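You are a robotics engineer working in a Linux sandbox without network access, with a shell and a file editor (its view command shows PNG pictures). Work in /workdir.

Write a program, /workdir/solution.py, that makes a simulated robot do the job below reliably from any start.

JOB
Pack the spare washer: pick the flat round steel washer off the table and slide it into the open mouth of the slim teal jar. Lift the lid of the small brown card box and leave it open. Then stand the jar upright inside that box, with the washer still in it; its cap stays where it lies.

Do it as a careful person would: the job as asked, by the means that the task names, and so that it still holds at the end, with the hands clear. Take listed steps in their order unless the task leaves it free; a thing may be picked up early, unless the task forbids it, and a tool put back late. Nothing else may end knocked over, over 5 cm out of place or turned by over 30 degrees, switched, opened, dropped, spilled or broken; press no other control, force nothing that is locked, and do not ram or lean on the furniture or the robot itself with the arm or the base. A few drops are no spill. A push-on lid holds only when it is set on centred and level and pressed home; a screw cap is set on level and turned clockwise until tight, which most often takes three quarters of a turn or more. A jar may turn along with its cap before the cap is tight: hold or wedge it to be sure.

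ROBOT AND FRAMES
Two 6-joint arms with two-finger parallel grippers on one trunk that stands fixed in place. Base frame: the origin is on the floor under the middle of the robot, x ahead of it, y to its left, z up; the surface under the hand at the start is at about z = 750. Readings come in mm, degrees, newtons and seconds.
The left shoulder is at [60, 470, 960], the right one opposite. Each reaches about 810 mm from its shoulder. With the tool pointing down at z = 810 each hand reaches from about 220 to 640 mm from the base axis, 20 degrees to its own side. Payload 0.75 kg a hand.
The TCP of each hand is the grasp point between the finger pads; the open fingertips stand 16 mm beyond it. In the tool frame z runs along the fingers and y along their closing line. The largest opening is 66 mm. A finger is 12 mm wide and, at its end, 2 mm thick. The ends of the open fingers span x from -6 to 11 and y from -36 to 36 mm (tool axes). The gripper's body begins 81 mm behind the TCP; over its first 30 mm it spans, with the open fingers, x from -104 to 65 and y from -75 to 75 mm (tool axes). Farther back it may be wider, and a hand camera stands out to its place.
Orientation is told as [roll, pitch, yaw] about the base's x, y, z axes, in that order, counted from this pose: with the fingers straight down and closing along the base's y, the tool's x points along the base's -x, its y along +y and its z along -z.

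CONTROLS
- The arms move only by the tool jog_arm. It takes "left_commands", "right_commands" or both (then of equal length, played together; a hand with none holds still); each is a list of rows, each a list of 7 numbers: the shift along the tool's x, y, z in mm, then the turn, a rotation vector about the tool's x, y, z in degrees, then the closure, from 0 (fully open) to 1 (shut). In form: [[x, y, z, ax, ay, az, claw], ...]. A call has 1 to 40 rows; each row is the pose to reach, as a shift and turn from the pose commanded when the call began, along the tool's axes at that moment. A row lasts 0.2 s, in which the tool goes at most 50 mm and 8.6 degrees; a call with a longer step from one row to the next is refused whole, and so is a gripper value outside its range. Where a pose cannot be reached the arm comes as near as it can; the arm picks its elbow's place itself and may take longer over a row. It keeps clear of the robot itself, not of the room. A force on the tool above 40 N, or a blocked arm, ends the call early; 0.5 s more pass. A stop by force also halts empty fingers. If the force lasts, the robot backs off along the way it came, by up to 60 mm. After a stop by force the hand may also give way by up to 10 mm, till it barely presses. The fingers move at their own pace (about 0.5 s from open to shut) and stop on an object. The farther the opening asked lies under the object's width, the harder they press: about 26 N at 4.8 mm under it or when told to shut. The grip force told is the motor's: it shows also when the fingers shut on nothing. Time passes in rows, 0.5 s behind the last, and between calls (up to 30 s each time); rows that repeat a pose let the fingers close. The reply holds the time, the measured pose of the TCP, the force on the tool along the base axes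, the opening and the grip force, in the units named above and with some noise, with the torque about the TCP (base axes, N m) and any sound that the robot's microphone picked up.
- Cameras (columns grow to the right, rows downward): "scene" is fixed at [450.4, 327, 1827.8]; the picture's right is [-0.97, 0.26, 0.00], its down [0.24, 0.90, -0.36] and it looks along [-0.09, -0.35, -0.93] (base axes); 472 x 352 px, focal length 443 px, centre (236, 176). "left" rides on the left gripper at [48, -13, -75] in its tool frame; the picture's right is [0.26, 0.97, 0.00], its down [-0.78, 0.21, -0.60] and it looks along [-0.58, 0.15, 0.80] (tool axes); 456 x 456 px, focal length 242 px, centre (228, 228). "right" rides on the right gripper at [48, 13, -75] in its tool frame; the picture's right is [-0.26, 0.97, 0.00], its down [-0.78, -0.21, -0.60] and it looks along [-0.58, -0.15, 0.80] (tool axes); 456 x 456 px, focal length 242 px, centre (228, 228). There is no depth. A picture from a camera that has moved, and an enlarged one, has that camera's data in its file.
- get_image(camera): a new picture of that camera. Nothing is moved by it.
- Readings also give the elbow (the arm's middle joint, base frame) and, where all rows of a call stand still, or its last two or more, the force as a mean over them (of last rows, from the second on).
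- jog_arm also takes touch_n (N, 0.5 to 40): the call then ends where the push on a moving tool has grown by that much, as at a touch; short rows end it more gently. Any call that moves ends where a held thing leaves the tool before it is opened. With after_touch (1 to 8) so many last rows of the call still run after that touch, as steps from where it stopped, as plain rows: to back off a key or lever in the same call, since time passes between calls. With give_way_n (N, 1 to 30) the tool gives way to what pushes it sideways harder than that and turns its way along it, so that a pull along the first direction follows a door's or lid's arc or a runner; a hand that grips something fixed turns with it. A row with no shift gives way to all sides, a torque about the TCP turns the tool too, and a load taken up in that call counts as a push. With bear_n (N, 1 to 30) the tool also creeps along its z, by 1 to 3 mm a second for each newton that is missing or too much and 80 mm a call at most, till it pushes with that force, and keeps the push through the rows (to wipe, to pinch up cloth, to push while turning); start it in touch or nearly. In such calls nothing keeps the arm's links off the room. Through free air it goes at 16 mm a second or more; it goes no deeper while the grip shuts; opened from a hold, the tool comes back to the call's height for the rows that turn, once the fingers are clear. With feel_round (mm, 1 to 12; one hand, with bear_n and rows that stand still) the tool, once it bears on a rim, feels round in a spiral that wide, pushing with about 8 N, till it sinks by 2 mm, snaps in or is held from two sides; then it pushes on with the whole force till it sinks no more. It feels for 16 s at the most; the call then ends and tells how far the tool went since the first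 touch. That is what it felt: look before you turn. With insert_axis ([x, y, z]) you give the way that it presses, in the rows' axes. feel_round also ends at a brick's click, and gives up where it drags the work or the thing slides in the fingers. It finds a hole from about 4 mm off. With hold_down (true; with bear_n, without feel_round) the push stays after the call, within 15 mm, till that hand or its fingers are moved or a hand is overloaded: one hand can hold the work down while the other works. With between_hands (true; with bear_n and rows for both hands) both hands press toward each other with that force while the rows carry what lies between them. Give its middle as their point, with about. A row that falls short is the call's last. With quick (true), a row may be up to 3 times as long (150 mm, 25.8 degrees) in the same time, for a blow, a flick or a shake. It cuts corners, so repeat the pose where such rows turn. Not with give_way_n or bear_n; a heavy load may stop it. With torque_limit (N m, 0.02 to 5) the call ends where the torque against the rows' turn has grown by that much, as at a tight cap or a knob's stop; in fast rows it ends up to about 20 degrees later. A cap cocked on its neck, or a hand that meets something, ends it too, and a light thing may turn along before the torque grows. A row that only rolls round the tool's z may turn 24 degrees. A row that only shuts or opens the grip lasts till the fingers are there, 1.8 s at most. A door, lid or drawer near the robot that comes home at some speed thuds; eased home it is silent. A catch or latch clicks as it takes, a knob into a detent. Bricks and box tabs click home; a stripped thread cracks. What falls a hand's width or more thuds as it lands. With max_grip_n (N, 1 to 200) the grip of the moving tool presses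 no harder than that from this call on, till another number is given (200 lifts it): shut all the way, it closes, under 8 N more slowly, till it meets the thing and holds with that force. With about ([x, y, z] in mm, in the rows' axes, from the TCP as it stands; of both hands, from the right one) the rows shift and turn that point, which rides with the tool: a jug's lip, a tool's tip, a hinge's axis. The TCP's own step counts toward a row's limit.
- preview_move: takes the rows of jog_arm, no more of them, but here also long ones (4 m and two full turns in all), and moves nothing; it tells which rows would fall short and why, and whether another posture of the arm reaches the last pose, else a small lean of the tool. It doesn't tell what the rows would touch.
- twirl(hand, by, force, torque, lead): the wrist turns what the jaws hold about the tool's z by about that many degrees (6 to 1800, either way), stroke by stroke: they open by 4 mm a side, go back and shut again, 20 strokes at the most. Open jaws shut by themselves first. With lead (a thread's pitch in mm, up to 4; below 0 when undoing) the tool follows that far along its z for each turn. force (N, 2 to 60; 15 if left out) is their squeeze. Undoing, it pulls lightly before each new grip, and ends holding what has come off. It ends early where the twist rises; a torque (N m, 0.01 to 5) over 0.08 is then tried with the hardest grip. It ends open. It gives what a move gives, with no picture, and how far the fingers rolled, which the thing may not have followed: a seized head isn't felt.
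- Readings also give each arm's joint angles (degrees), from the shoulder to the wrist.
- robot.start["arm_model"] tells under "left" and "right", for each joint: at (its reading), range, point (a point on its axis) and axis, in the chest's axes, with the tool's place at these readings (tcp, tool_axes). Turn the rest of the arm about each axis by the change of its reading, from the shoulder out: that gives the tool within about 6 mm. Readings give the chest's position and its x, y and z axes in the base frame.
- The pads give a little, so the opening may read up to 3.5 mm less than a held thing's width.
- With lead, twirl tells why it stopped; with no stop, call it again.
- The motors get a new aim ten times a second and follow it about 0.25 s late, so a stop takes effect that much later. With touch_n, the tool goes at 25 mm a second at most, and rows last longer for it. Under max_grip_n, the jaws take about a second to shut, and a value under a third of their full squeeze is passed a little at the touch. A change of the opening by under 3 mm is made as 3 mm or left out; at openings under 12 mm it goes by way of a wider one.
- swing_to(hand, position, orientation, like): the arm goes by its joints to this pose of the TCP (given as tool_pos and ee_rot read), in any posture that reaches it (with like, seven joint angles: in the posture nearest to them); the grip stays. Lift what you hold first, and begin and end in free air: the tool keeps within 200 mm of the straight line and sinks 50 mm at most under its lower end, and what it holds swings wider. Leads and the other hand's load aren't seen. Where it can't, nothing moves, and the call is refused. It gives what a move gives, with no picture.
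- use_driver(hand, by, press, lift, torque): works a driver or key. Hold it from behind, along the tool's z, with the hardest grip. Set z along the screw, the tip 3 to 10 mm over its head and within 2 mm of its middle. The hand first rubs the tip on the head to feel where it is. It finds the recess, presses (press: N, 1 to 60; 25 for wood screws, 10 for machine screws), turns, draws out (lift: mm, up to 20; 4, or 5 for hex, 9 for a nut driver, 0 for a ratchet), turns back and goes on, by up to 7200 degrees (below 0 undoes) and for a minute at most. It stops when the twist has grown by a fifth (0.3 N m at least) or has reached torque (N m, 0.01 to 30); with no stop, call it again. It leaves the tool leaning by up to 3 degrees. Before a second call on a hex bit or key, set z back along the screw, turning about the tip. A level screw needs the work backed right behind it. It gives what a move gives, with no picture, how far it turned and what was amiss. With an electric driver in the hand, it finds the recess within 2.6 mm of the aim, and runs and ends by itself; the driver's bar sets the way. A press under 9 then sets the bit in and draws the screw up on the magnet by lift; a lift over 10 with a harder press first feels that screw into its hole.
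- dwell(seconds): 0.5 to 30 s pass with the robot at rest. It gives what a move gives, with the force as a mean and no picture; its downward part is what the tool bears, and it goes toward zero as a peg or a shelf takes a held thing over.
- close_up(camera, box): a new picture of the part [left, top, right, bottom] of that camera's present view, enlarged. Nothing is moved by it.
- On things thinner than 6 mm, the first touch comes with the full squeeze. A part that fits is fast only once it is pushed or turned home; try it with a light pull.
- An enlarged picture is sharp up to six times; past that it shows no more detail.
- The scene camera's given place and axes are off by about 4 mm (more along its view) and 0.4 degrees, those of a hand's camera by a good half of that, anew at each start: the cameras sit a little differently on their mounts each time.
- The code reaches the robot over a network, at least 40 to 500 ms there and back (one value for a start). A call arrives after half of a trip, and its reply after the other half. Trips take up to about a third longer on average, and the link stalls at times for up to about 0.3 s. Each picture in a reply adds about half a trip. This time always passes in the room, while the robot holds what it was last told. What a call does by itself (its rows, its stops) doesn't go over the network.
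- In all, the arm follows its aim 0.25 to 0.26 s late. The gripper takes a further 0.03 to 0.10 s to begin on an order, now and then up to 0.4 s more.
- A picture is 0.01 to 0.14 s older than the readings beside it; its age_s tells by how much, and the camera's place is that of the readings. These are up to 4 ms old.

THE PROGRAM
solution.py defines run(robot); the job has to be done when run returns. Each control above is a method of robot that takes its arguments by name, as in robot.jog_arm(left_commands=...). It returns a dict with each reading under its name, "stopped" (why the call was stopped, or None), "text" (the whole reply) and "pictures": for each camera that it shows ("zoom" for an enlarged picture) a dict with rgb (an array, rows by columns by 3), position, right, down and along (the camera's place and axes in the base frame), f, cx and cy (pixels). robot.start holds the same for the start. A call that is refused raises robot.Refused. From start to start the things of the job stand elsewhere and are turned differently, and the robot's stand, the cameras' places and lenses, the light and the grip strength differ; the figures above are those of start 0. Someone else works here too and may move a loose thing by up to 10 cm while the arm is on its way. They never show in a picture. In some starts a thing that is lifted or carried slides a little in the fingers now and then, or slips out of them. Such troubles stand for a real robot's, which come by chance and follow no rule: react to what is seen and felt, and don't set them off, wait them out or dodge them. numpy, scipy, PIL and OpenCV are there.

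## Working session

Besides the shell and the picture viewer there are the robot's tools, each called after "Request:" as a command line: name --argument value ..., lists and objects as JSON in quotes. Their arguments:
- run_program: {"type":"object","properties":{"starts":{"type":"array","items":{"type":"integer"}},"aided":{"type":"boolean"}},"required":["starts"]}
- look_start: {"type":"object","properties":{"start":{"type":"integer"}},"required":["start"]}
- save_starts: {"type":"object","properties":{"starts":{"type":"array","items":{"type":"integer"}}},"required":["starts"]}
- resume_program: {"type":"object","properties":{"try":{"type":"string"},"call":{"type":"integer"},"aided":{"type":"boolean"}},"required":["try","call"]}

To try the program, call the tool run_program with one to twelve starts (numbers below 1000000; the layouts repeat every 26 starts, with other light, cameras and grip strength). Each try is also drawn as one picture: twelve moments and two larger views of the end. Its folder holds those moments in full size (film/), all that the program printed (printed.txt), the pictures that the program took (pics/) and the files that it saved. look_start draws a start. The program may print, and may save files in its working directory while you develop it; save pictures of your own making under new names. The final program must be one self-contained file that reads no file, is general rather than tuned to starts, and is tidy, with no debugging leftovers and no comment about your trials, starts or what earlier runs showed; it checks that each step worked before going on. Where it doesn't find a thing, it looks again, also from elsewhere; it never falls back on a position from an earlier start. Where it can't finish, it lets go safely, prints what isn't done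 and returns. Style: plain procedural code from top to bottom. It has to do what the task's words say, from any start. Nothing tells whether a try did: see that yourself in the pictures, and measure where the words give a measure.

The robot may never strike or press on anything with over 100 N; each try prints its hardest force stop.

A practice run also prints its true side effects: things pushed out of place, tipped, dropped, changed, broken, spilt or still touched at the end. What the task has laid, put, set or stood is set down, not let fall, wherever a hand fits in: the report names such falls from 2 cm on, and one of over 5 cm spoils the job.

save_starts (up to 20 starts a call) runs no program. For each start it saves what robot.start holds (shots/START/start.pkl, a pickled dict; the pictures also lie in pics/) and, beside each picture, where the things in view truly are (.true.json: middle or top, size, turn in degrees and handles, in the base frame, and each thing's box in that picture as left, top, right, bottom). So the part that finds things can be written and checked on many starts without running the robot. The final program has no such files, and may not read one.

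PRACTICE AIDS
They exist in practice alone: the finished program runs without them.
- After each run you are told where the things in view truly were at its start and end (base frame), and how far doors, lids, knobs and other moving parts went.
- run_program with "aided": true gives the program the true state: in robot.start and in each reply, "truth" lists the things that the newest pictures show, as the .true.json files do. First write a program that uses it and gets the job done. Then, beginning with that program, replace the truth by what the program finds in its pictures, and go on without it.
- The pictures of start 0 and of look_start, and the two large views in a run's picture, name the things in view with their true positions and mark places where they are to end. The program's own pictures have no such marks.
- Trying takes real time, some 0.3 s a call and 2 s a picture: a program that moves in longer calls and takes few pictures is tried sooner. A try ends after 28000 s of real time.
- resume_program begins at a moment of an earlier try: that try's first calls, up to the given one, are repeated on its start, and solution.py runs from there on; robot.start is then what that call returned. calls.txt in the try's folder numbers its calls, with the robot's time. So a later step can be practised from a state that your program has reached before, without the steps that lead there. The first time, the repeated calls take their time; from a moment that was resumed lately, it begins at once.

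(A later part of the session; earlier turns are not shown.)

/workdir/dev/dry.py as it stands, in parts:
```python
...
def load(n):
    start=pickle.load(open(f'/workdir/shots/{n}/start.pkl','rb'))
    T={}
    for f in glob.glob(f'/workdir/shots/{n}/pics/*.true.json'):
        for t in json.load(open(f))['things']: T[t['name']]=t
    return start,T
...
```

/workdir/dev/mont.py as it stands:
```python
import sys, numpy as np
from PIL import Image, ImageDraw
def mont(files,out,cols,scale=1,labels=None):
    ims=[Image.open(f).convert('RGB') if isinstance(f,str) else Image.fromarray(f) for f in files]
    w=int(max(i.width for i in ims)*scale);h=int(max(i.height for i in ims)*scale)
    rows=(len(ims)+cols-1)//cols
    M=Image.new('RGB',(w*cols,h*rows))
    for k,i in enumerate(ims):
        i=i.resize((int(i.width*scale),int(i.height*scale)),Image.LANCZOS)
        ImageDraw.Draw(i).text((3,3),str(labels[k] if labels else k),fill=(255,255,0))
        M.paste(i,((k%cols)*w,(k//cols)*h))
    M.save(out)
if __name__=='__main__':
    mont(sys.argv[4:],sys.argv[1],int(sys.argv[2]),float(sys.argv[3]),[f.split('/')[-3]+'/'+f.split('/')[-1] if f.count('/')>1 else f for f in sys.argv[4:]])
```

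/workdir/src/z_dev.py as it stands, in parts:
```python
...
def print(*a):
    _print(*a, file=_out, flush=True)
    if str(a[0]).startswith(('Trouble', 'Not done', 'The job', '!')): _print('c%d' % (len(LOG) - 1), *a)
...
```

View /workdir/dev/m1.png

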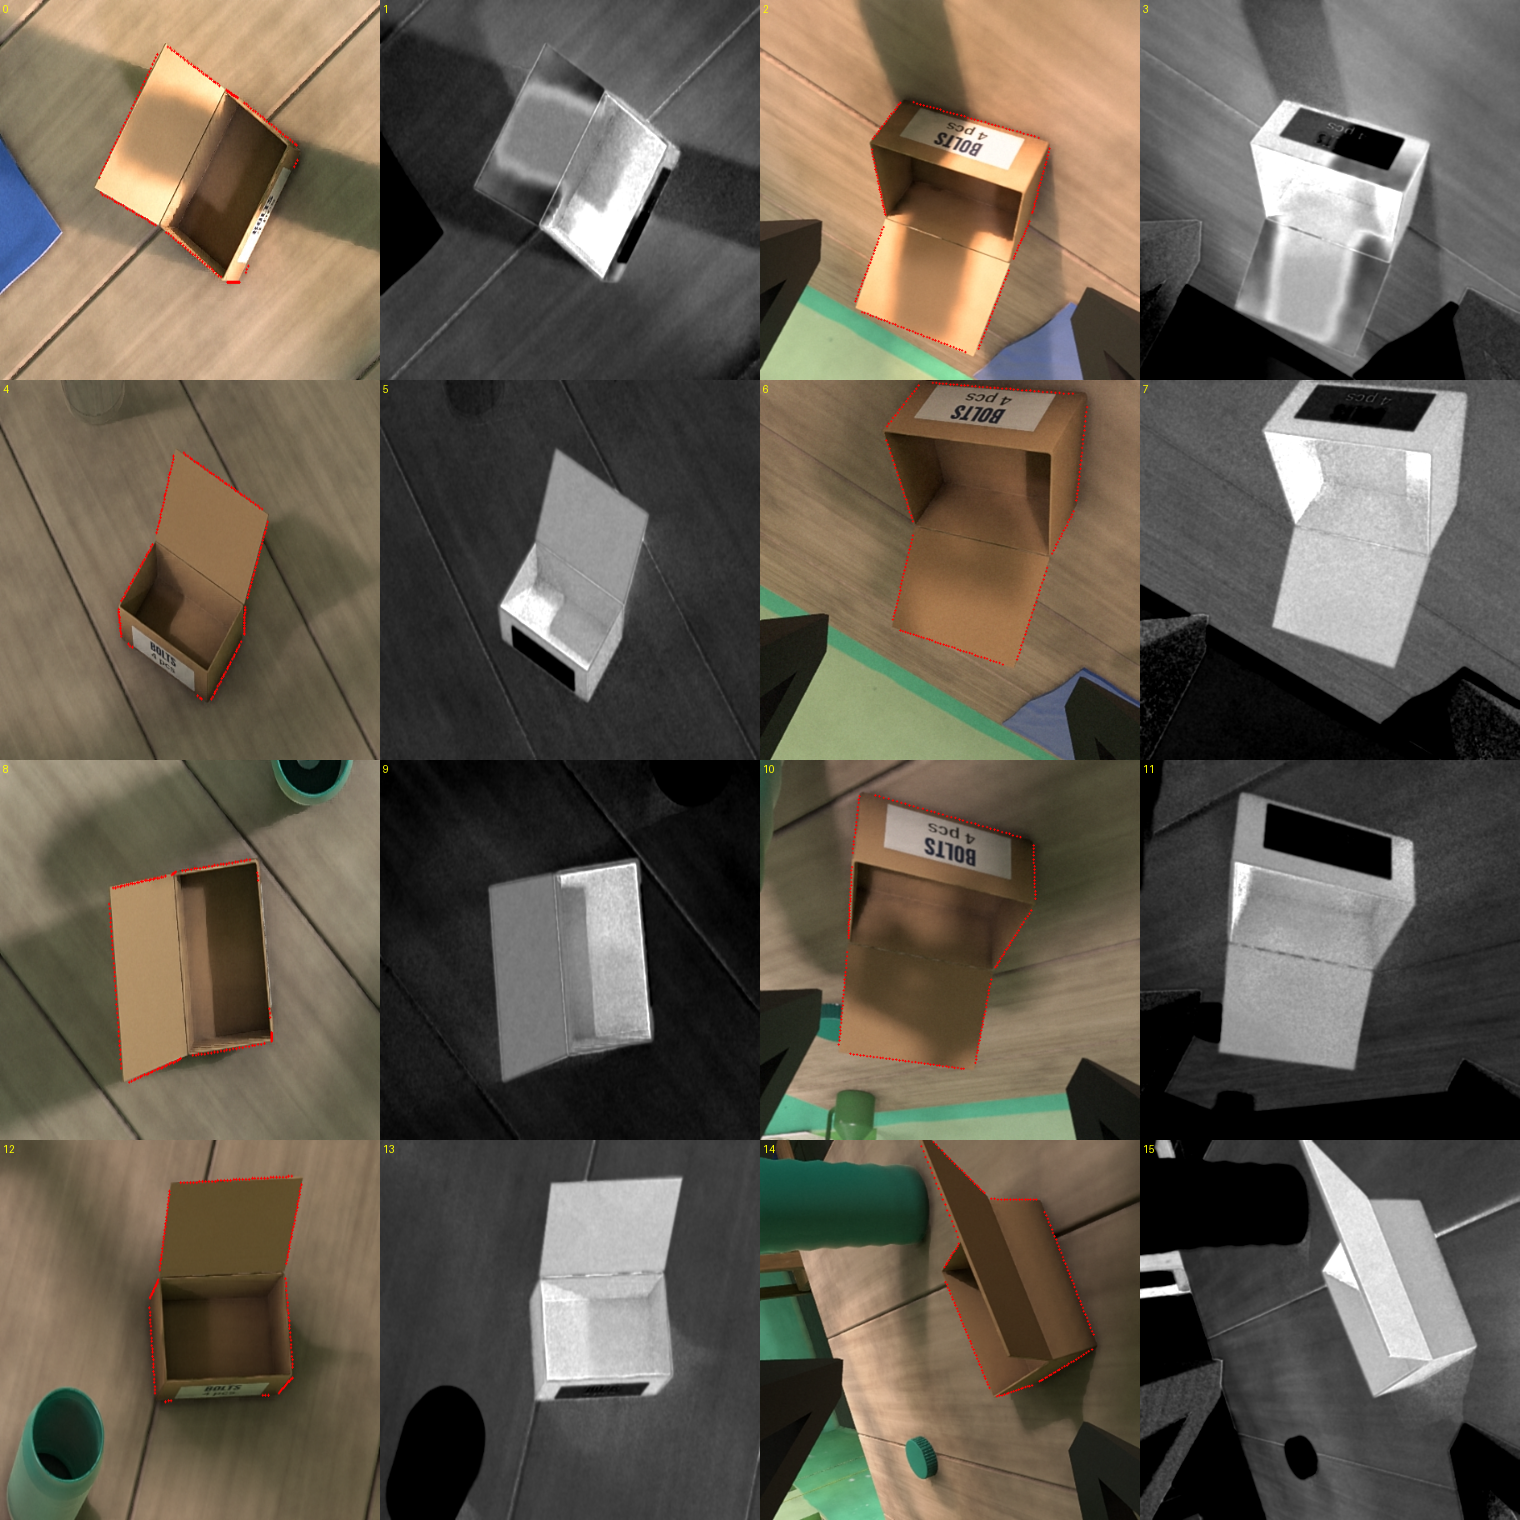

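```bash
cd /workdir; grep -v "settle\|error" runs/030_start58/dev.txt | cut -c1-220 | head -120
```

```text
 0 c6 search scene jar 0.76 [ 1.8 -2.9  0.2] [-0.1 -0.2  0. ]
caps [array([594.,   0.])]
 1 c9 search scene box 0.96 [1.  2.4 0.1] [-0.1  0.1 16.6] -0.0
 2 c11 search scene washer 1.0 [-0.6 -0.  -0.1] [ 0. -0. -0.]
chosen ['right', 0, 0, 0] 1.5
 3 c13 fix right washer 1.0 [-3.9 -9.3 -1.3] [-1.6  0.9  0. ]
 4 c15 fix right washer 1.0 [0.3 0.2 0.4] [-0.4  0.1 -0. ]
 5 c19 fix right washer 1.0 [ 0.7 -0.4  1. ] [-0.1  0.4  0. ]
 6 c22 fix right washer 1.0 [-0.2 -0.2 -0.3] [0.1 0.  0. ]
washer miss [0.6 0.1 0.3] [-9.1, -7.8, 10.8]
shut on washer 22.4
chosen ['right', 0, 35, 0] 1.3
! stopped: stopped in row 4 (right hand): the held thing left the tool; the commanded pose is now the
Trouble: the right arm was stopped on its way
 7 c30 search scene jar 0.76 [ 1.8 -2.8  0.2] [-0.1 -0.2  0. ]
caps [array([594.,   0.])]
 8 c33 search scene washer 1.0 [ 0.3 -0.3 -0.1] [ 0. -0. -0.]
chosen ['right', 0, 0, 0] 1.5
 9 c35 fix right washer 1.0 [-1.4  1.4 -1.2] [-0.2  0.3 -0. ]
10 c37 fix right washer 1.0 [ 0.7 -0.8  0.5] [-0.  -0.4  0. ]
11 c40 fix right washer 1.0 [ 0.7 -0.7  1. ] [0.2 0.  0. ]
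12 c43 fix right washer 1.0 [-0.2 -0.3 -0.3] [-0.1  0.1  0. ]
washer miss [-0.4 -0.2  0.4] [-2.2, -1.2, 12.0]
shut on washer 22.4
chosen ['right', 0, 35, 0] 1.31
! stopped: stopped in row 15 (right hand): the held thing left the tool; the commanded pose is now th
  call 46 heard: thud
Trouble: the right arm was stopped on its way
13 c51 search scene jar 0.76 [ 1.8 -2.8  0.2] [-0.1 -0.2  0. ]
caps [array([594.,   0.])]
14 c54 search scene washer 1.0 [ 0.1  0.4 -0.1] [ 0. -0.  0.]
chosen ['right', 0, 30, 0] 1.19
15 c56 fix right washer 1.0 [ 2.4 -1.1 -4.6] [-0.7 -0.8 -0. ]
16 c58 fix right washer 1.0 [ 1.1 -0.7  0. ] [-0.   0.1  0. ]
17 c63 fix right washer 1.0 [ 0.3 -0.4  0. ] [ 0.4 -0.3 -0. ]
18 c66 fix right washer 1.0 [0.6 0.1 0.1] [ 0.1 -0.1  0. ]
washer miss [ 2.2 -0.2  1.6] [-3.9, -4.9, 5.2]
19 c72 fix right washer 1.0 [-0.9 -0.1 -0.3] [-0.1  0.3  0. ]
20 c75 fix right washer 1.0 [0.7 0.1 0.1] [-0.1 -0.2 -0. ]
washer miss [-0.3  1.5  1.5] [-12.8, -18.6, 12.6]
shut on washer 22.1
chosen ['right', 0, 35, 0] 1.35
! stopped: stopped in row 11 (right hand): the held thing left the tool; the commanded pose is now th
  call 78 heard: thud
Trouble: the right arm was stopped on its way
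21 c83 search scene jar 0.76 [ 1.8 -2.8  0.2] [-0.1 -0.2  0. ]
caps [array([594.,   0.])]
22 c86 search scene washer 1.0 [-0.7 -0.6 -0.1] [ 0. -0.  0.]
chosen ['right', 20, 45, 0] 1.37
23 c88 fix right washer 0.82 [-5.7  8.9  3.1] [0.4 0.1 0. ]
24 c90 fix right washer 1.0 [1.  1.4 1. ] [ 1.7  0.2 -0. ]
25 c93 fix right washer 0.99 [1.2 2.1 2.4] [ 1.3 -0.2 -0. ]
26 c97 fix right washer 0.99 [0.6 0.  0.3] [ 0.1 -0.1 -0. ]
27 c100 fix right washer 0.99 [0.7 0.9 1.2] [ 0.2 -0.5 -0. ]
washer miss [ 1.6 -0.1  1.9] [2.4, 1.5, 4.9]
shut on washer 22.1
chosen ['right', 0, 35, 0] 1.38
! stopped: stopped in row 28 (right hand): the held thing left the tool; the commanded pose is now th
  call 103 heard: thud
Trouble: the right arm was stopped on its way
28 c111 search scene jar 0.75 [5.7 1.2 0.2] [-0.1 -0.2  0. ]
caps [array([594.,   0.])]
29 c114 search scene washer 1.0 [ 0.5 -0.2  0.1] [-0.  0. -0.]
chosen ['right', 0, 0, 0] 1.5
30 c116 fix right washer 1.0 [ -7.4 -11.4  -2.3] [-1.7  1.4  0. ]
31 c118 fix right washer 1.0 [1.  0.5 0.4] [-0.5  0.2  0. ]
32 c121 fix right washer 1.0 [ 0.3 -0.2  0.5] [0.1 0.3 0. ]
33 c124 fix right washer 1.0 [0.5 0.  0.1] [-0.   0.1  0. ]
washer miss [-0.7 -0.8 -0.2] [-14.1, -4.5, 11.4]
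shut on washer 22.4
chosen ['right', 0, 35, 0] 1.32
34 c128 fix right jar 0.87 [  9.7 -10.   -5.3] [-1.6 -1.5 -0. ]
35 c132 fix right jar 0.8 [ 0.3 -0.1 -0.1] [ 0.1 -0.  -0. ]
  call 134 heard: thud
36 c138 fix right jar 0.8 [ 2.2 13.8  2.7] [ 2.1 -0.6 -0. ]
37 c141 fix right jar 0.84 [0.  0.  0.4] [0.1 0.  0. ]
38 c142 inside jar 0 [0. 0. 0.] [0. 0. 0.]
washer on floor 0.8486316 3.6332867
39 c146 search scene jar 0.76 [ 1.8 -2.8  0.2] [-0.1 -0.2  0. ]
caps [array([594.,   0.])]
40 c149 search scene box 0.94 [4.7 2.6 0.1] [ 0.   0.3 -0. ] -0.0
41 c151 inspect box 0.98 [-7.1  4.3 -9.2] [ 0.   1.  -0.3] 1.1
label 0.29412490129470825 0.662140965461731
lid 0.0 ((array([538.2, 251.3, 750. ]), array([[-0.4, -0.9,  0. ],
       [ 0.9, -0.4,  0. ],
       [ 0. ,  0. ,  1. ]]), -0.0), 800.0, 0)
chosen ['left', 0, 42, 0, 0, 1] 1.5
42 c153 fix left box 0.99 [-10.4 -10.    1.3] [ 0.3  1.7 -1.5] 0.0
43 c155 fix left box 0.95 [-0.8 -2.1  1.2] [-0.2 -0.7 -0.2] 0.0
44 c158 fix left box 0.97 [ 0.3 -1.4  1.1] [-0.2 -0.1 -0.1] 0.0
45 c165 search scene box 0.93 [17.7 12.4  0.3] [-0.1  0.1  0.3] 121.4
46 c167 inspect box 1.0 [ 9.2 19.5 -2.3] [ 0.8 -0.8  1.7] 122.4
lid 122.4 ((array([537.8, 250.1, 750. ]), array([[-0.5, -0.9,  0. ],
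       [ 0.9, -0.5,  0. ],
       [ 0. ,  0. ,  1. ]]), 122.0), 800.0, 0)
47 c171 search scene jar 0.76 [1.8 1.1 0.2] [-0.1 -0.2  0. ]
caps [array([594.,   0.])]
48 c174 search scene box 0.9 [13.6 12.3  0.4] [-0.1  0.1 -0. ] 121.5
chosen ['left', 35] 1.5
49 c176 fix left jar 0.81 [ 5.6  5.4 -0.2] [ 1.4 -0.5  0. ]
50 c179 fix left jar 0.88 [-1.5 -0.9  0.5] [-0.1 -0.  -0. ]
51 c181 fix left jar 0.85 [-0.7 -0.9  0.2] [-0.1 -0.  -0. ]
shut on jar 54.4
52 c185 watch box 0.99 [-17.7  -0.5 -11.1] [-1.4  0.7  1.8] 122.2
53 c185 watch jar 0.86 [ 4.  -1.8  2.7] [-0.5 -0.6  0. ]
   foot [  8.8 121.1  25.9] seen [  8.5 121.2  28.7] tilt [1.  0.5] eye [-320.2  184.8  318.8] true centre [ 10.4 120.3 124. ] foot [  8.6 118.9  31. ] z [776.0, 972.0] tilt 1 lid 122.0
54 c188 watch box 0.99 [-0.5  0.4  1.4] [0.1 0.1 0.3] 122.2
55 c188 watch jar 0.91 [  4.5   0.8 -10.1] [-0.1 -1.1  0. ]
   foot [-9.7  4.7 66.5] seen [ 1.1 -1.7 56.4] tilt [ 3.2 -0.6] eye [-318.3  185.8  317.9] true centre [  2.2  -0.  152. ] foot [ 1.3 -1.8 58. ] z [803.0, 1000.0] tilt 1 lid 122.0
56 c190 watch box 0.96 [ 11.2 -19.7  -7.3] [-0.3  0.2 -1.1] 121.1
57 c190 watch jar 0.85 [  3.2  13.9 -12.2] [1.4 0.1 0. ]
   foot [ 0.5 -0.  66.7] seen [ 1.5 -4.2 54.4] tilt [ 1.9 -0. ] eye [-53.7 358.3 335.7] true centre [  1.8  -0.9 152. ] foot [ 0.4 -1.3 58. ] z [804.0, 1000.0] tilt 1 lid 122.0
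! stopped: stopped in row 3 (left hand): the held thing left the tool; the commanded pose is now the 
Trouble: the jar slipped out of the fingers
58 c211 search left jar 0.83 [-34.4 -50.2  25.4] [1.2 0.  0. ]
caps [array([598.,  -4.])]
59 c215 watch box 0.96 [14.4 -1.8 21.1] [-0.8 -3.5  0.8] 121.7
60 c215 watch jar 0.65 [  8.7 -12.   20.1] [ 0.6 -2.1  0. ]
end [ -1.7 -14.5  19.4] [ -0.3  -7.2 214.2] 121.7 true centre [ -0.9  -6.3 120. ] foot [-0.5 -5.4 27. ] z [772.0, 968.0] tilt 1 lid 122.1
The job is done.
```

```bash
cd /workdir; grep -v "settle\|error" runs/030_start67/dev.txt | cut -c1-250 | sed -n 22,200p
```

```text
13 c42 search scene box 0.9 [ 2.5 -8.  -0.2] [ 0.4 -0.4  0.1] -0.0
14 c44 inspect box 0.97 [-12.3  -8.1  -9.5] [-1.2  2.  -1.1] 0.0
label 0.11452968418598175 0.5094269514083862
lid 0.0 ((array([488.4, 223. , 750. ]), array([[-0.6,  0.8,  0. ],
       [-0.8, -0.6, -0. ],
       [-0. ,  0. ,  1. ]]), -0.0), 800.0, 0)
chosen ['left', 0, 42, 0, 0, -1] 1.5
15 c46 fix left box 1.0 [ 2.6 -2.8  0.8] [-0.2 -0.2  0.1] 0.0
16 c48 fix left box 0.99 [-0.6  0.2 -0.3] [-0.3 -0.3  0.2] 0.0
17 c50 fix left box 1.0 [-0.   0.1 -0.1] [ 0.  -0.1  0.1] 0.0
18 c57 search scene box 0.93 [  8.5 -14.7  -0.1] [ 0.2  0.  -0.5] 122.1
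19 c59 inspect box 0.97 [-1.6  4.8 -1. ] [ 1.3 -0.2 -0.4] 122.5
lid 122.5 ((array([489. , 224.3, 750. ]), array([[-0.6,  0.8,  0. ],
       [-0.8, -0.6, -0. ],
       [-0. ,  0. ,  1. ]]), 122.0), 800.0, 0)
20 c63 search scene jar 1.0 [ 8.9  0.7 -0. ] [ 0.1 -0.2 -0. ]
caps []
21 c66 search scene box 0.91 [  8.5 -14.6   0. ] [ 0.2 -0.   0.1] 122.0
chosen ['left', 35] 1.5
22 c68 fix left jar 0.84 [11.4 -7.4 13. ] [-1.7 -1.2  0. ]
23 c70 fix left jar 0.9 [-0.   1.6  0.9] [0.3 0.1 0. ]
24 c72 fix left jar 0.87 [ 0.5 -0.   0.3] [ 0.  -0.1 -0. ]
shut on jar 55.0
25 c76 watch box 0.68 [10.5 -1.   3.6] [-0.2 -0.5 -0.1] 122.5
26 c76 watch jar 0.8 [-10.4 -12.  -18.1] [-1.6  1.2 -0. ]
   foot [151.2  33.3  25.9] seen [152.5  32.7   7.7] tilt [-1.9 -0.1] eye [362.6 -70.5 320.2] true centre [136.8  35.7 123. ] foot [138.2  35.5  30. ] z [775.0, 971.0] tilt 1 lid 122.0
27 c79 watch box 0.55 [-0.3  0.3  0.1] [ 0.2  0.2 -0.5] 122.6
Trouble: the box is not where it was seen
   down 0.9374000706579864 [236.2  72.   22. ] true centre [224.4  77.3 119. ] foot [221.7  79.   26. ] z [771.0, 968.0] tilt 2 lid 122.0
   down 3.6173848045990553 [231.7  71.4  18.3] true centre [219.4  77.1 116. ] foot [216.   78.1  23. ] z [767.0, 965.0] tilt 2 lid 122.0
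   down 5.0547699939917266 [234.3  70.4  13.3] true centre [222.2  76.8 111. ] foot [219.4  77.1  18. ] z [763.0, 960.0] tilt 2 lid 122.0
   down 2.8972701789404027 [235.6  70.9  10.4] true centre [223.7  76.7 108. ] foot [220.8  76.9  14. ] z [759.0, 956.0] tilt 2 lid 122.0
   down 4.499606888310154 [235.6  69.6   5.9] true centre [222.9  76.  104. ] foot [220.1  76.3  10. ] z [755.0, 952.0] tilt 2 lid 122.0
   down 3.567698972702601 [232.1  70.1   2.3] true centre [220.7  75.5 100. ] foot [217.2  76.5   7. ] z [751.0, 949.0] tilt 2 lid 122.0
   down 1.5715695248652537 [233.8  72.8   0.7] true centre [221.6  77.6  98. ] foot [218.8  77.8   5. ] z [750.0, 947.0] tilt 2 lid 122.0
   down 0.04146786910632727 [234.6  74.9   0.7] true centre [221.6  77.6  98. ] foot [218.8  77.8   5. ] z [750.0, 947.0] tilt 2 lid 122.0
! stopped: stopped in row 15 (left hand): the force on the tool passed its limit at 40 N (the reading
! stopped: stopped in row 12 (left hand): the force on the tool passed its limit at 40 N (the reading
28 c96 search scene jar 0.76 [2.2 4.3 0.1] [ 0.2 -0.3  0. ]
caps []
29 c99 search scene box 0.94 [  8.4 -14.6   0. ] [0.2 0.  0. ] 121.9
chosen ['left', 35] 1.5
30 c101 fix left jar 0.87 [-0.  -1.2 -0.7] [-0.3 -0.  -0. ]
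31 c103 fix left jar 0.91 [-0.   0.9  0.6] [0.2 0.  0. ]
32 c105 fix left jar 0.86 [ 0.5 -0.2  0.1] [ 0.  -0.1  0. ]
shut on jar 54.6
33 c109 watch box 0.66 [-0.8  0.3 -1. ] [-0.2 -0.1 -0.3] 122.4
34 c109 watch jar 0.75 [-10.  -12.9 -17.1] [-1.8  2.2 -0. ]
   foot [152.6  33.4  25.8] seen [153.9  32.8   8.6] tilt [-2.8  0.6] eye [356.8 -62.8 327.6] true centre [137.4  34.9 124. ] foot [138.8  34.8  30. ] z [776.0, 972.0] tilt 1 lid 122.0
35 c112 watch box 0.63 [0.5 0.  0.6] [ 0.  -0.1 -0.5] 122.2
36 c112 watch jar 0.5 [-0.1  5.2 -2.1] [ 0.5 -0.  -0. ]
Trouble: the jar is not where it should be
   down 2.0099036495421387 [221.5  73.5  20.8] true centre [209.4  76.6 119. ] foot [206.1  79.   26. ] z [770.0, 968.0] tilt 3 lid 122.0
   down 7.679343854186641 [218.1  67.8  13.1] true centre [206.2  72.6 111. ] foot [202.8  73.6  18. ] z [763.0, 960.0] tilt 2 lid 122.0
   down 2.461318483804348 [218.5  73.2  10.7] true centre [206.6  76.8 109. ] foot [203.3  79.3  16. ] z [760.0, 958.0] tilt 3 lid 122.0
   down 3.809264942081768 [218.4  72.7   6.9] true centre [206.6  76.8 105. ] foot [202.5  78.6  12. ] z [756.0, 955.0] tilt 3 lid 122.0
   down 4.114766254436631 [219.4  70.8   2.7] true centre [207.9  75.3 101. ] foot [204.4  76.3   8. ] z [752.0, 950.0] tilt 2 lid 122.0
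   down 2.4263129816168885 [216.9  71.2   0.3] true centre [205.7  74.8  99. ] foot [201.6  76.6   5. ] z [750.0, 948.0] tilt 3 lid 122.0
   down -0.07789300936178734 [219.3  75.6   0.4] true centre [206.6  76.8  99. ] foot [203.2  77.8   5. ] z [750.0, 948.0] tilt 3 lid 122.0
   down 0.20811996126599297 [218.6  74.1   0.2] true centre [206.6  76.8  99. ] foot [202.4  77.2   5. ] z [750.0, 948.0] tilt 3 lid 122.0
! stopped: stopped in row 17 (left hand): the force on the tool passed its limit at 40 N (the reading
37 c129 search scene jar 0.84 [4.2 4.7 0. ] [ 0.1 -0.3  0. ]
caps []
38 c132 search scene box 0.92 [  8.5 -14.7   0.1] [ 0.1 -0.   0. ] 121.9
chosen ['left', 35] 1.5
39 c134 fix left jar 0.81 [-0.5 -0.1 -0.7] [-0.1  0.  -0. ]
40 c136 fix left jar 0.9 [0.5 0.1 0.5] [ 0.1 -0.   0. ]
41 c138 fix left jar 0.86 [ 0.1 -0.2  0.2] [ 0. -0. -0.]
shut on jar 54.3
42 c142 watch box 0.67 [ 1.1 -0.2  0.2] [-0.2 -0.4 -0.4] 122.4
43 c142 watch jar 0.72 [ -5.7 -13.4 -19.1] [-1.1  0.4 -0. ]
   foot [149.4  38.9  26.2] seen [150.4  38.3   6.4] tilt [-1.1 -0.9] eye [357.7 -63.  326.8] true centre [136.9  37.1 124. ] foot [137.   38.5  31. ] z [776.0, 972.0] tilt 1 lid 122.0
44 c145 watch box 0.64 [-1.3  1.4 -0.1] [ 0.5  0.5 -0.7] 122.3
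45 c145 watch jar 0.41 [-0.4  5.7 -5.9] [ 0.2 -0.2 -0. ]
Trouble: the jar is not where it should be
   down 1.5638154593948457 [201.4  75.1  20.6] true centre [189.6  77.  119. ] foot [187.5  77.9  25. ] z [771.0, 967.0] tilt 1 lid 122.0
   down 3.9187292534215885 [201.   73.4  16.7] true centre [188.8  76.3 115. ] foot [186.6  75.8  21. ] z [767.0, 963.0] tilt 1 lid 122.0
   down 4.981270746578502 [201.4  75.3  11.7] true centre [189.   77.7 110. ] foot [187.5  77.9  17. ] z [762.0, 958.0] tilt 1 lid 122.0
   down 4.797045085456489 [202.5  72.3   6.9] true centre [190.1  74.8 105. ] foot [188.7  74.9  12. ] z [757.0, 953.0] tilt 1 lid 122.0
   down 3.9035279172686614 [201.8  74.5   3. ] true centre [189.6  77.  101. ] foot [188.2  77.1   8. ] z [753.0, 949.0] tilt 1 lid 122.0
   down 3.667536097801417 [202.4  72.9  -0.7] true centre [189.5  75.6  98. ] foot [188.7  74.9   4. ] z [750.0, 946.0] tilt 1 lid 122.0
   down -0.3184567177837607 [202.7  75.5  -0.4] true centre [190.2  76.2  98. ] foot [188.8  76.3   4. ] z [750.0, 946.0] tilt 1 lid 122.0
   down -0.19211187649943895 [204.   78.9  -0.2] true centre [190.4  77.6  98. ] foot [188.8  76.3   5. ] z [750.0, 947.0] tilt 1 lid 122.0
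46 c161 search scene jar 0.8 [-0.2  4.3  0.1] [ 0.2 -0.3 -0. ]
caps []
47 c164 search scene box 0.94 [  8.5 -14.7   0. ] [ 0.2 -0.  -0. ] 122.0
chosen ['left', 35] 1.5
48 c166 fix left jar 0.84 [-0.4 -0.3 -0.8] [-0.1  0.  -0. ]
49 c168 fix left jar 0.93 [0.5 0.7 0.6] [ 0.1 -0.   0. ]
50 c170 fix left jar 0.9 [ 0.1 -0.1  0.2] [ 0.1 -0.  -0. ]
shut on jar 54.2
51 c174 watch box 0.67 [-0.7  0.2  0.7] [0.5 0.2 0.4] 122.5
52 c174 watch jar 0.75 [ -9.5 -12.6 -16.9] [-2.2  1.7  0. ]
   foot [150.7  34.7  25.5] seen [152.  34.   9.] tilt [-2.7 -0.2] eye [353.  -68.4 323.9] true centre [136.1  36.4 123. ] foot [136.8  35.7  30. ] z [775.0, 971.0] tilt 1 lid 122.0
53 c177 watch box 0.62 [-1.   1.2 -0.3] [ 0.4  0.4 -0.9] 122.7
54 c177 watch jar 0.47 [ 1.3  5.5 -1.5] [ 0.4 -0.5 -0. ]
Trouble: the jar is not where it should be
   down 0.5594819272640734 [190.   72.2  21.9] true centre [178.1  75.2 116. ] foot [175.4  76.9  23. ] z [767.0, 965.0] tilt 2 lid 122.0
   down 6.669178298799125 [189.9  66.3  15.2] true centre [178.4  71.6 110. ] foot [174.9  71.2  17. ] z [761.0, 959.0] tilt 2 lid 122.0
   down 3.2026233146090135 [187.9  71.6  12. ] true centre [177.3  74.5 107. ] foot [173.2  76.3  14. ] z [758.0, 956.0] tilt 3 lid 122.0
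   down 3.296919243334969 [187.8  70.8   8.7] true centre [176.5  73.9 104. ] foot [172.4  75.7  10. ] z [755.0, 953.0] tilt 2 lid 122.0
   down 4.101431482387284 [188.8  69.6   4.6] true centre [177.9  73.8  99. ] foot [173.7  74.2   6. ] z [751.0, 948.0] tilt 2 lid 122.0
   down 0.9192028329683808 [190.   73.3   3.7] true centre [178.7  74.4  98. ] foot [175.3  75.4   5. ] z [750.0, 947.0] tilt 2 lid 122.0
   down 0.07904513394873902 [190.1  73.3   3.6] true centre [177.3  74.5  98. ] foot [175.3  75.4   5. ] z [750.0, 947.0] tilt 2 lid 122.0
55 c192 search scene jar 0.76 [ 3.9 -4.2  0.1] [ 0.2 -0.3 -0. ]
caps []
56 c195 search scene box 0.91 [ 12.5 -14.7   0.1] [ 0.1 -0.  -0. ] 122.0
chosen ['left', 35] 1.5
57 c197 fix left jar 0.9 [-0.3 -0.6 -0.7] [-0.1 -0.  -0. ]
58 c199 fix left jar 0.94 [0.4 0.3 0.5] [0.  0.1 0. ]
59 c203 fix left jar 0.89 [0.3 0.2 0.1] [ 0.1 -0.1 -0. ]
shut on jar 53.8
60 c207 watch box 0.95 [  4.9 -17.7 -22.7] [-1.   0.6 -1.8] 122.5
61 c207 watch jar 0.98 [ 2.3 -0.9  1.5] [-0.6 -0.6  0. ]
   foot [136.6  36.4  26.5] seen [136.4  36.4  28. ] tilt [-0.3 -1.1] eye [400.4 -72.8 238.4] true centre [138.2  35.5 124. ] foot [138.2  35.5  30. ] z [776.0, 971.0] tilt 0 lid 122.0
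62 c210 watch box 0.98 [-0.4 -1.5  0.7] [-0.3  0.1 -0.2] 122.3
63 c210 watch jar 0.98 [ 0.8  2.8 -7.5] [ 0.4 -0.  -0. ]
   foot [ 7.4 -3.1 64.4] seen [-0.6 -1.8 56.9] tilt [-1.2  0.8] eye [400.1 -71.5 234.7] true centre [  4.9  -1.2 155. ] foot [ 6.1 -2.7 62. ] z [807.0, 1004.0] tilt 1 lid 122.0
64 c212 watch box 0.96 [-12.    6.9  16.3] [ 1.3 -1.   1.4] 122.5
65 c212 watch jar 0.94 [ 1.   3.9 -5.6] [0.6 0.3 0. ]
   foot [ 5.4 -2.6 64.5] seen [ 3.8 -4.7 58.8] tilt [-1.3  0.8] eye [205.9 262.9 203.7] true centre [  5.6  -0.5 155. ] foot [ 6.1 -2.7 62. ] z [807.0, 1004.0] tilt 1 lid 122.0
66 c214 watch box 0.95 [ 0.3 -0.3  0.5] [ 0.1 -0.  -0.1] 122.6
67 c214 watch jar 0.9 [-0.8  2.2 -6. ] [ 0.6  0.4 -0. ]
   foot [ 1.6 -1.8 61.8] seen [ 0.2 -3.7 55.9] tilt [-0.5 -0.1] eye [205.2 262.7 203. ] true centre [  2.7  -1.7 153. ] foot [ 1.9 -2.3 59. ] z [805.0, 1000.0] tilt 0 lid 122.0
68 c216 watch box 0.93 [-0.  0.  0.] [0. 0. 0.] 122.6
69 c216 watch jar 0.86 [-0.1  1.6 -5.7] [ 0.5  0.  -0. ]
   foot [ 0.6 -1.6 54.9] seen [-0.5 -2.8 49.1] tilt [0.  0.1] eye [205.2 262.5 203.2] true centre [  2.   -0.9 146. ] foot [ 1.3 -1.5 53. ] z [798.0, 994.0] tilt 1 lid 122.0
70 c218 watch box 0.97 [-0.1  0.1 -0. ] [ 0.1 -0.1  0. ] 122.8
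71 c218 watch jar 0.94 [-2.   5.5 -7.1] [1.4 0.5 0. ]
   foot [-0.7 -2.1 40.7] seen [-4.  -6.7 33.6] tilt [0.  0.1] eye [204.9 262.6 203.4] true centre [  1.3  -1.5 132. ] foot [-0.9 -2.  38. ] z [784.0, 980.0] tilt 1 lid 122.0
   down 4.196292289865937 [-0.8 -1.5 36.5] true centre [  1.3  -1.5 128. ] foot [-0.1 -1.4 34. ] z [780.0, 976.0] tilt 1 lid 122.0
   down 3.7938310492058918 [-0.7 -2.  32.7] true centre [  2.   -0.9 124. ] foot [-0.1 -1.4 30. ] z [776.0, 972.0] tilt 1 lid 122.0
   down 2.5037818884934495 [ 0.1 -1.2 30.2] true centre [  2.   -0.9 121. ] foot [ 0.6 -0.8 28. ] z [773.0, 969.0] tilt 1 lid 122.0
   down 0.4705661170964959 [-1.1  0.5 29.7] true centre [  1.4  -0.1 121. ] foot [-0.6  0.8 27. ] z [772.0, 969.0] tilt 1 lid 122.0
   down 0.3947491168929673 [-1.1  1.  29.3] true centre [  1.4  -0.1 120. ] foot [-0.6  0.8 27. ] z [772.0, 969.0] tilt 1 lid 122.1
72 c224 watch box 0.93 [ 0.1 -0.  -0. ] [-0.1  0.1 -0. ] 122.6
73 c224 watch jar 0.9 [-2.3  5.  -6.4] [1.  0.5 0. ]
   bedded [-0.5  2.5 28. ] [12.7, -7.7, 1.5] true centre [  1.5   1.3 119. ] foot [ 0.8  0.6 25. ] z [771.0, 967.0] tilt 1 lid 122.5
74 c232 watch box 0.9 [ 0.  -0.1  0.1] [-0.  0.  0.] 122.9
75 c232 watch jar 0.91 [-4.2  4.8 -7.5] [0.9 0.5 0. ]
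end [-1.6 -3.8 20.5] [ -0.6  -2.2 215.5] 122.9 true centre [  1.4  -0.1 120. ] foot [ 0.8  0.6 26. ] z [772.0, 967.0] tilt 1 lid 122.6
The job is done.
```

```bash
cd /workdir; grep -c "left the tool" runs/*/dev.txt | grep -v ":0"; ls runs | wc -l; python3 - <<'EOF'
import pickle,numpy as np
np.set_printoptions(precision=1,suppress=True)
D=pickle.load(open('runs/030_start58/log.pkl','rb'))
for i,(n,kw,r) in enumerate(D['log']):
    if n=='jog_arm' and (22<i<28 or 43<i<48 or 75<i<80 or 100<i<105 or 124<i<135 or 181<i<194):
        h='right' if 'right_commands' in kw else 'left'
        print(i,h,len(kw[h+'_commands']),r['time_s'],r[h+'_tool_pos'],r[h+'_ee_rot'],r[h+'_opening'],r[h+'_grip_force'],(r['stopped'] or '')[:60])
EOF
python3 dev/mont.py dev/m1.png 3 1.0 runs/030_start67/fit_{25,26,27,36,60,63}.jpg
```

```text
runs/022_start65/dev.txt:1
runs/022_start67/dev.txt:1
runs/023_start52/dev.txt:1
runs/030_start58/dev.txt:5
69
23 right 5 22.1 [320.1, -214.8, 765.6] [-0.2, 2.1, 45.2] 22.4 32.5 
24 right 11 24.9 [321.1, -217.4, 795.4] [-0.6, 2.4, 44.6] 22.4 32.6 
25 right 19 26.8 [339.6, -200.3, 874.7] [-0.7, -9.3, 44.5] 0.0 25.8 stopped in row 4 (right hand): the held thing left the tool;
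26 right 12 29.8 [346.2, -193.7, 958.9] [-0.4, -21.6, 44.6] 0.0 25.7 
27 right 5 32.2 [346.5, -194.0, 959.0] [-0.6, -21.6, 44.8] 65.6 0.1 
44 right 5 49.1 [329.5, -203.0, 765.9] [-0.1, 2.3, 45.7] 22.4 33.3 
45 right 11 51.9 [331.3, -206.2, 794.6] [-0.5, 3.0, 44.8] 22.4 33.0 
46 right 19 55.9 [388.6, -17.6, 976.9] [-0.1, -24.9, 54.1] 0.0 25.5 stopped in row 15 (right hand): the held thing left the tool
47 right 11 58.7 [385.2, -22.0, 1040.7] [0.0, -31.5, 54.1] 0.0 26.1 
76 right 5 94.4 [395.1, -36.5, 763.7] [-0.9, -28.5, 53.0] 22.1 33.1 
77 right 11 97.3 [392.2, -36.9, 790.6] [-1.0, -27.6, 53.4] 22.1 32.8 
78 right 17 100.5 [404.4, -20.2, 1024.0] [-1.8, -50.9, 54.0] 0.0 25.7 stopped in row 11 (right hand): the held thing left the tool
79 right 8 102.7 [402.0, -22.5, 1048.9] [-1.6, -53.4, 54.0] 0.0 25.5 
101 right 5 127.5 [396.3, -0.5, 770.0] [0.9, -46.8, 73.6] 22.1 32.5 
102 right 11 130.3 [395.4, 0.1, 801.7] [0.9, -46.8, 73.5] 22.1 33.2 
103 right 40 137.0 [430.3, -304.0, 1102.9] [14.2, -25.8, 35.8] 0.0 24.1 stopped in row 28 (right hand): the held thing left the tool
104 right 5 138.9 [430.3, -304.0, 1102.9] [14.2, -25.8, 35.8] 65.9 0.0 
125 right 5 155.6 [448.0, -266.7, 766.1] [0.0, 2.0, 28.5] 22.4 32.8 
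126 right 12 158.6 [447.4, -267.0, 796.6] [0.0, 2.0, 28.0] 22.4 33.0 
127 right 21 163.4 [377.1, 66.6, 1014.9] [1.6, -32.2, 58.4] 22.4 32.8 
129 right 3 164.8 [381.8, 67.5, 981.5] [-0.9, -33.0, 59.8] 22.4 33.4 
130 right 3 166.1 [380.4, 65.4, 975.1] [-0.9, -32.1, 59.8] 22.4 32.6 
131 right 3 167.3 [381.8, 66.6, 978.8] [-1.2, -32.0, 60.0] 22.4 33.3 
133 right 17 171.4 [381.0, 66.5, 952.7] [-1.3, -33.1, 60.2] 22.4 32.7 
134 right 5 174.1 [381.0, 66.6, 952.6] [-1.2, -33.1, 60.2] 32.3 0.0 
182 left 5 249.0 [379.9, 79.1, 944.4] [1.1, -33.6, -51.4] 54.4 33.0 
183 left 21 253.8 [422.6, 205.9, 970.4] [1.7, -34.3, -37.2] 54.4 33.2 
184 right 23 259.8 [513.9, -29.1, 1045.6] [-30.9, -33.7, 128.4] 65.9 0.0 
186 left 24 265.6 [533.3, 255.0, 1011.9] [2.0, -33.2, -25.8] 53.4 30.7 
187 left 1 266.4 [534.6, 252.0, 1011.0] [1.8, -33.5, -26.1] 53.4 30.5 
189 right 15 270.1 [323.9, 75.4, 1045.4] [7.5, -35.3, 36.1] 65.9 0.1 
191 left 3 272.1 [538.3, 244.2, 1004.4] [3.1, -32.2, -26.6] 0.0 23.2 stopped in row 3 (left hand): the held thing left the tool; 
192 left 9 274.5 [532.6, 246.6, 1044.0] [3.1, -36.2, -26.6] 0.0 23.3 
193 left 5 277.4 [532.4, 246.9, 1044.0] [3.1, -36.1, -26.6] 65.9 0.1 
```

View /workdir/dev/m1.png

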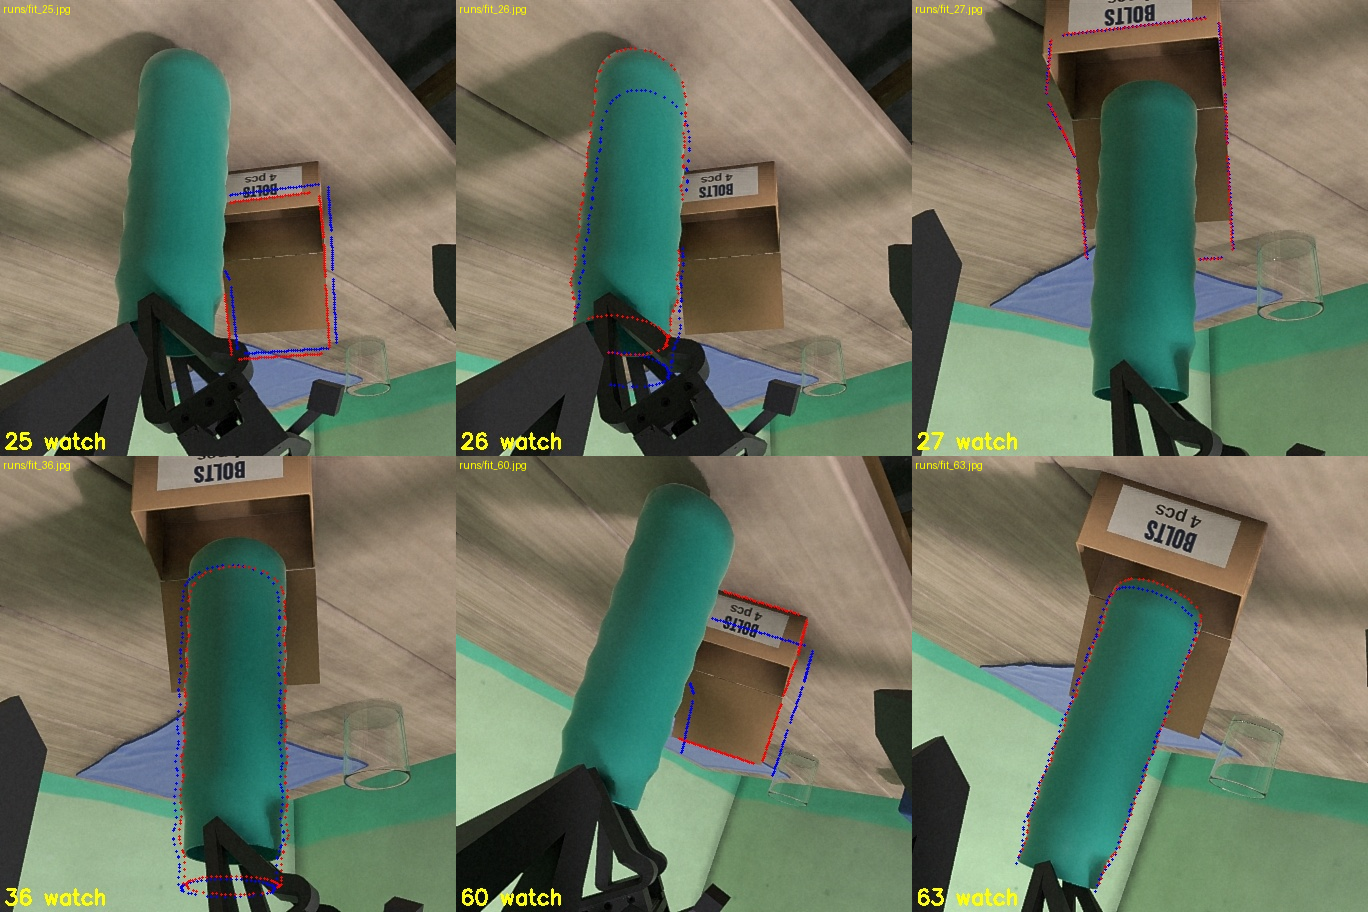

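```bash
cd /workdir; python3 - <<'EOF'
import pickle,numpy as np
np.set_printoptions(precision=1,suppress=True)
D=pickle.load(open('runs/030_start67/log.pkl','rb'))
for i,(n,kw,r) in enumerate(D['log']):
    if n=='jog_arm' and (85<i<97 or 119<i<128):
        h='right' if 'right_commands' in kw else 'left'
        print(i,h,len(kw[h+'_commands']),r['time_s'],r[h+'_tool_pos'],r[h+'_ee_rot'],r[h+'_opening'],r[h+'_contact_force'],r[h+'_joint angles'],(r['stopped'] or '')[:260])
EOF
grep -h "force on the tool passed" runs/0[23]*/dev.txt | wc -l; grep -c "force on the tool passed" runs/0[23]*/dev.txt | grep -v ":0"
```

```text
86 left 2 151.8 [400.4, 4.1, 958.8] [0.6, -36.4, -56.0] 54.7 [1.5, -1.7, 4.9] [53.6, 23.3, 0.0, 84.6, 1.4, 35.8, -3.2] 
87 left 2 152.8 [402.1, 5.2, 955.3] [1.1, -36.2, -55.8] 54.7 [1.2, -1.5, 3.7] [53.6, 23.6, 0.0, 84.8, 0.5, 35.5, -2.2] 
88 left 2 153.8 [402.5, 3.7, 953.7] [1.0, -36.7, -56.3] 54.7 [1.0, -2.8, 7.7] [53.4, 23.8, 0.0, 85.1, 1.3, 34.5, -3.4] 
89 left 2 154.8 [403.4, 3.4, 953.6] [0.7, -37.1, -55.8] 54.7 [3.0, -2.6, 8.3] [53.4, 23.8, 0.0, 85.2, 1.3, 34.0, -3.0] 
90 left 5 157.5 [403.7, 3.8, 953.7] [0.8, -37.0, -55.8] 65.7 [2.1, -1.9, 1.1] [53.4, 23.7, 0.0, 85.2, 1.0, 34.0, -2.8] 
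91 left 19 161.0 [390.3, 19.1, 965.1] [0.3, -32.6, -55.2] 65.7 [-1.0, 1.5, -0.2] [53.6, 21.1, 0.0, 85.4, 0.9, 41.0, -2.1] stopped in row 15 (left hand): the force on the tool passed its limit at 40 N (the readings are from after the stop) (hand on the other arm); the commanded pose is now the measured one
92 left 12 163.8 [391.3, 20.0, 974.5] [1.3, -33.6, -56.5] 65.7 [0.9, -0.3, -0.1] [53.5, 20.2, 0.0, 85.3, 0.6, 41.0, -2.9] stopped in row 12 (left hand): the force on the tool passed its limit at 40 N (the readings are from after the stop) (hand on the other arm); the commanded pose is now the measured one
93 left 17 167.9 [346.8, 470.6, 1172.7] [-0.5, -15.3, -0.1] 65.7 [11.0, -1.7, 8.4] [-0.6, -20.1, 0.0, 90.0, 0.7, 94.9, -0.7] 
94 right 21 172.7 [354.6, -466.7, 1178.2] [1.3, -16.7, 2.0] 66.0 [12.9, 1.1, 7.9] [-0.8, -19.3, 0.0, 88.5, 2.1, 94.2, -2.6] 
120 left 2 222.5 [409.3, 17.8, 953.5] [1.9, -36.9, -54.7] 54.5 [0.6, 3.1, 5.8] [52.6, 22.4, 0.0, 87.5, -1.2, 33.2, -0.8] 
121 left 2 223.6 [409.4, 15.5, 953.5] [2.0, -37.8, -55.3] 54.5 [1.2, -1.8, 7.7] [52.6, 22.4, 0.0, 87.8, -0.6, 32.1, -1.7] 
122 left 2 224.6 [409.8, 16.6, 953.3] [1.7, -37.5, -54.7] 54.5 [-3.3, 6.8, 4.6] [52.5, 22.4, 0.0, 87.7, -0.7, 32.4, -1.2] 
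123 left 5 226.8 [410.0, 16.8, 953.4] [1.9, -37.5, -54.8] 65.5 [2.3, -1.0, 1.0] [52.5, 22.4, 0.0, 87.7, -0.9, 32.4, -1.1] 
124 left 19 230.8 [394.7, 42.5, 976.2] [1.6, -32.5, -53.9] 65.5 [-0.9, 1.1, -1.1] [52.2, 17.6, 0.0, 88.6, -1.0, 41.3, -0.7] stopped in row 17 (left hand): the force on the tool passed its limit at 40 N (the readings are from after the stop) (hand on the other arm); the commanded pose is now the measured one
125 left 12 233.8 [390.6, 49.2, 1056.4] [1.9, -41.2, -54.0] 65.5 [7.9, -8.2, -1.1] [52.1, 9.1, 0.0, 88.6, -0.9, 41.2, -0.8] 
126 left 15 237.4 [347.2, 469.1, 1169.9] [-0.3, -15.2, -0.2] 65.5 [10.6, -1.2, 7.9] [-0.1, -20.2, 0.0, 90.7, 0.4, 94.4, -0.3] 
127 right 21 242.3 [350.3, -465.4, 1172.2] [1.6, -15.8, 1.2] 66.0 [11.8, 0.8, 9.1] [-0.6, -19.9, 0.0, 90.0, 2.1, 94.1, -1.6] 
28
runs/020_start12/dev.txt:23
runs/022_start66/dev.txt:2
runs/030_start67/dev.txt:3
```

```bash
cd /workdir; python3 - <<'EOF'
import re,glob,numpy as np
np.set_printoptions(precision=1,suppress=True,linewidth=200)
for f in sorted(glob.glob('runs/030*/dev.txt')+glob.glob('runs/022*/dev.txt')):
    out=[]
    for l in open(f):
        if l.startswith('   foot') and 'true centre' in l:
            A=[np.array(x.replace(',',' ').split(),float) for x in re.findall(r'\[([^\]]*)\]',l)]
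            bel,seen,tilt,eye,c,ft,z=A[:7]
            tz=c[2]-98
            out.append('%4.0f/%4.0f'%(bel[2]-tz,seen[2]-tz))
    print(f[5:16],' '.join(out[:9]))
EOF
python3 - <<'EOF'
import pickle,glob
for f in sorted(glob.glob('/workdir/runs/030*/log.pkl')):
    D=pickle.load(open(f,'rb')); o=[]
    for n,kw,r in D['log']:
        for h in ('left','right'):
            if n=='jog_arm' and h+'_commands' in kw and kw[h+'_commands'][-1][6]==1 and r[h+'_opening']>45: o.append(r[h+'_opening'])
    print(f[14:25],o[:14])
EOF
```

```text
022_start52    3/  -0    2/   1    2/   0    3/   0    2/  -1    2/   0
022_start53    2/   2    3/   1    2/  -2    2/  -1    2/  -2    2/  -2    2/  -1    2/  -0    2/   0
022_start54    0/   2   -0/   2   -0/  -2   -0/  -2   -1/  -2    1/  -2
022_start56   -0/  -2    0/  -2    0/  -0    1/   1    1/   0    1/   0
022_start57    0/  -0    0/   1    1/  -0    0/  -0    0/  -0   -0/  -1
022_start59   -0/   3    1/  -0    0/  -1    0/  -0    0/  -1    1/   1
022_start60    0/   1   -0/   0    1/   1   -0/   1    0/   1    0/   1
022_start61    1/  -0    1/   2    1/   1    1/   1    2/   1    1/   1
022_start63    0/  -4    0/  -2    0/   2   -1/   1   -1/   1   -0/   1
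022_start65    1/   4    0/   3    0/  -0    1/   0    0/  -0   -0/  -0
022_start66   -1/   2   -1/   2   -1/   0   -0/   1   -1/   1   -1/   0
022_start67   -2/  -8   -1/  -2   -1/   2   -2/   1   -1/  -1   -0/  -0   -0/   1   -1/   1
030_start55 
030_start58   -0/   3   12/   2   13/   0
030_start62   -1/   1   -1/   1   -1/  -2   -1/   1   -2/   0   -1/   1   -2/  -1   -1/   2   -2/   0
030_start64    2/  -0    0/   1    0/   3    3/   4    0/   3    1/   1
030_start65 
030_start66   -0/   1   -0/   2   -0/   0   -1/   0    1/   1    0/   0
030_start67    1/ -17   -0/ -17    0/ -20    0/ -16    0/   2    7/  -0    8/   2    7/   1    7/   1
030_start68    5/   5    5/   1    5/   1    6/   1    6/   2    5/   1
030_start69    2/   0    1/   0    1/  -1    2/  -1    2/  -0    2/  -1
030_start70    2/   3    3/   1    3/   0    3/   0    3/  -0    3/  -0
030_start71    1/   1    0/  -2    0/  -2    1/  -2    1/  -2    1/  -2    1/  -2    1/  -2    1/  -1
030_start72    0/   0   -0/   1   -0/  -2    0/   1   -0/   1   -0/   0
030_start55 []
030_start58 [54.4, 54.4, 53.4, 53.4]
030_start62 [54.6, 54.6, 54.6, 54.6, 54.6, 54.6, 54.6, 54.6, 54.6, 54.6, 54.6, 54.6, 54.6, 54.6]
030_start64 [54.5, 54.5, 54.5, 54.5, 54.5, 54.5, 54.5, 54.5, 54.5, 54.5, 54.5, 54.5, 54.7, 55.0]
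030_start65 []
030_start66 [55.1, 55.1, 55.1, 55.1, 55.1, 55.1, 55.1, 55.1, 55.1, 55.1, 55.1, 55.1, 55.1, 55.1]
030_start67 [55.0, 55.0, 54.9, 54.7, 54.7, 54.7, 54.7, 54.7, 54.7, 54.7, 54.7, 54.7, 54.7, 54.7]
030_start68 [54.9, 54.8, 54.8, 54.8, 54.8, 54.8, 54.8, 54.8, 54.8, 54.8, 54.8, 55.0, 55.2, 54.9]
030_start69 [54.5, 54.5, 54.5, 54.5, 54.5, 54.5, 54.5, 54.5, 54.5, 54.5, 54.5, 54.5, 54.5, 54.5]
030_start70 [54.3, 54.3, 54.3, 54.3, 54.3, 54.3, 54.3, 54.3, 54.3, 54.3, 54.3, 54.6, 54.9, 54.9]
030_start71 [54.0, 54.0, 54.0, 54.0, 54.0, 54.0, 54.0, 54.0, 54.0, 54.0, 54.0, 54.0, 54.0, 54.0]
030_start72 [55.1, 55.1, 55.1, 55.1, 55.1, 55.1, 55.1, 55.1, 55.1, 55.1, 55.1, 55.1, 55.3, 55.3]
```

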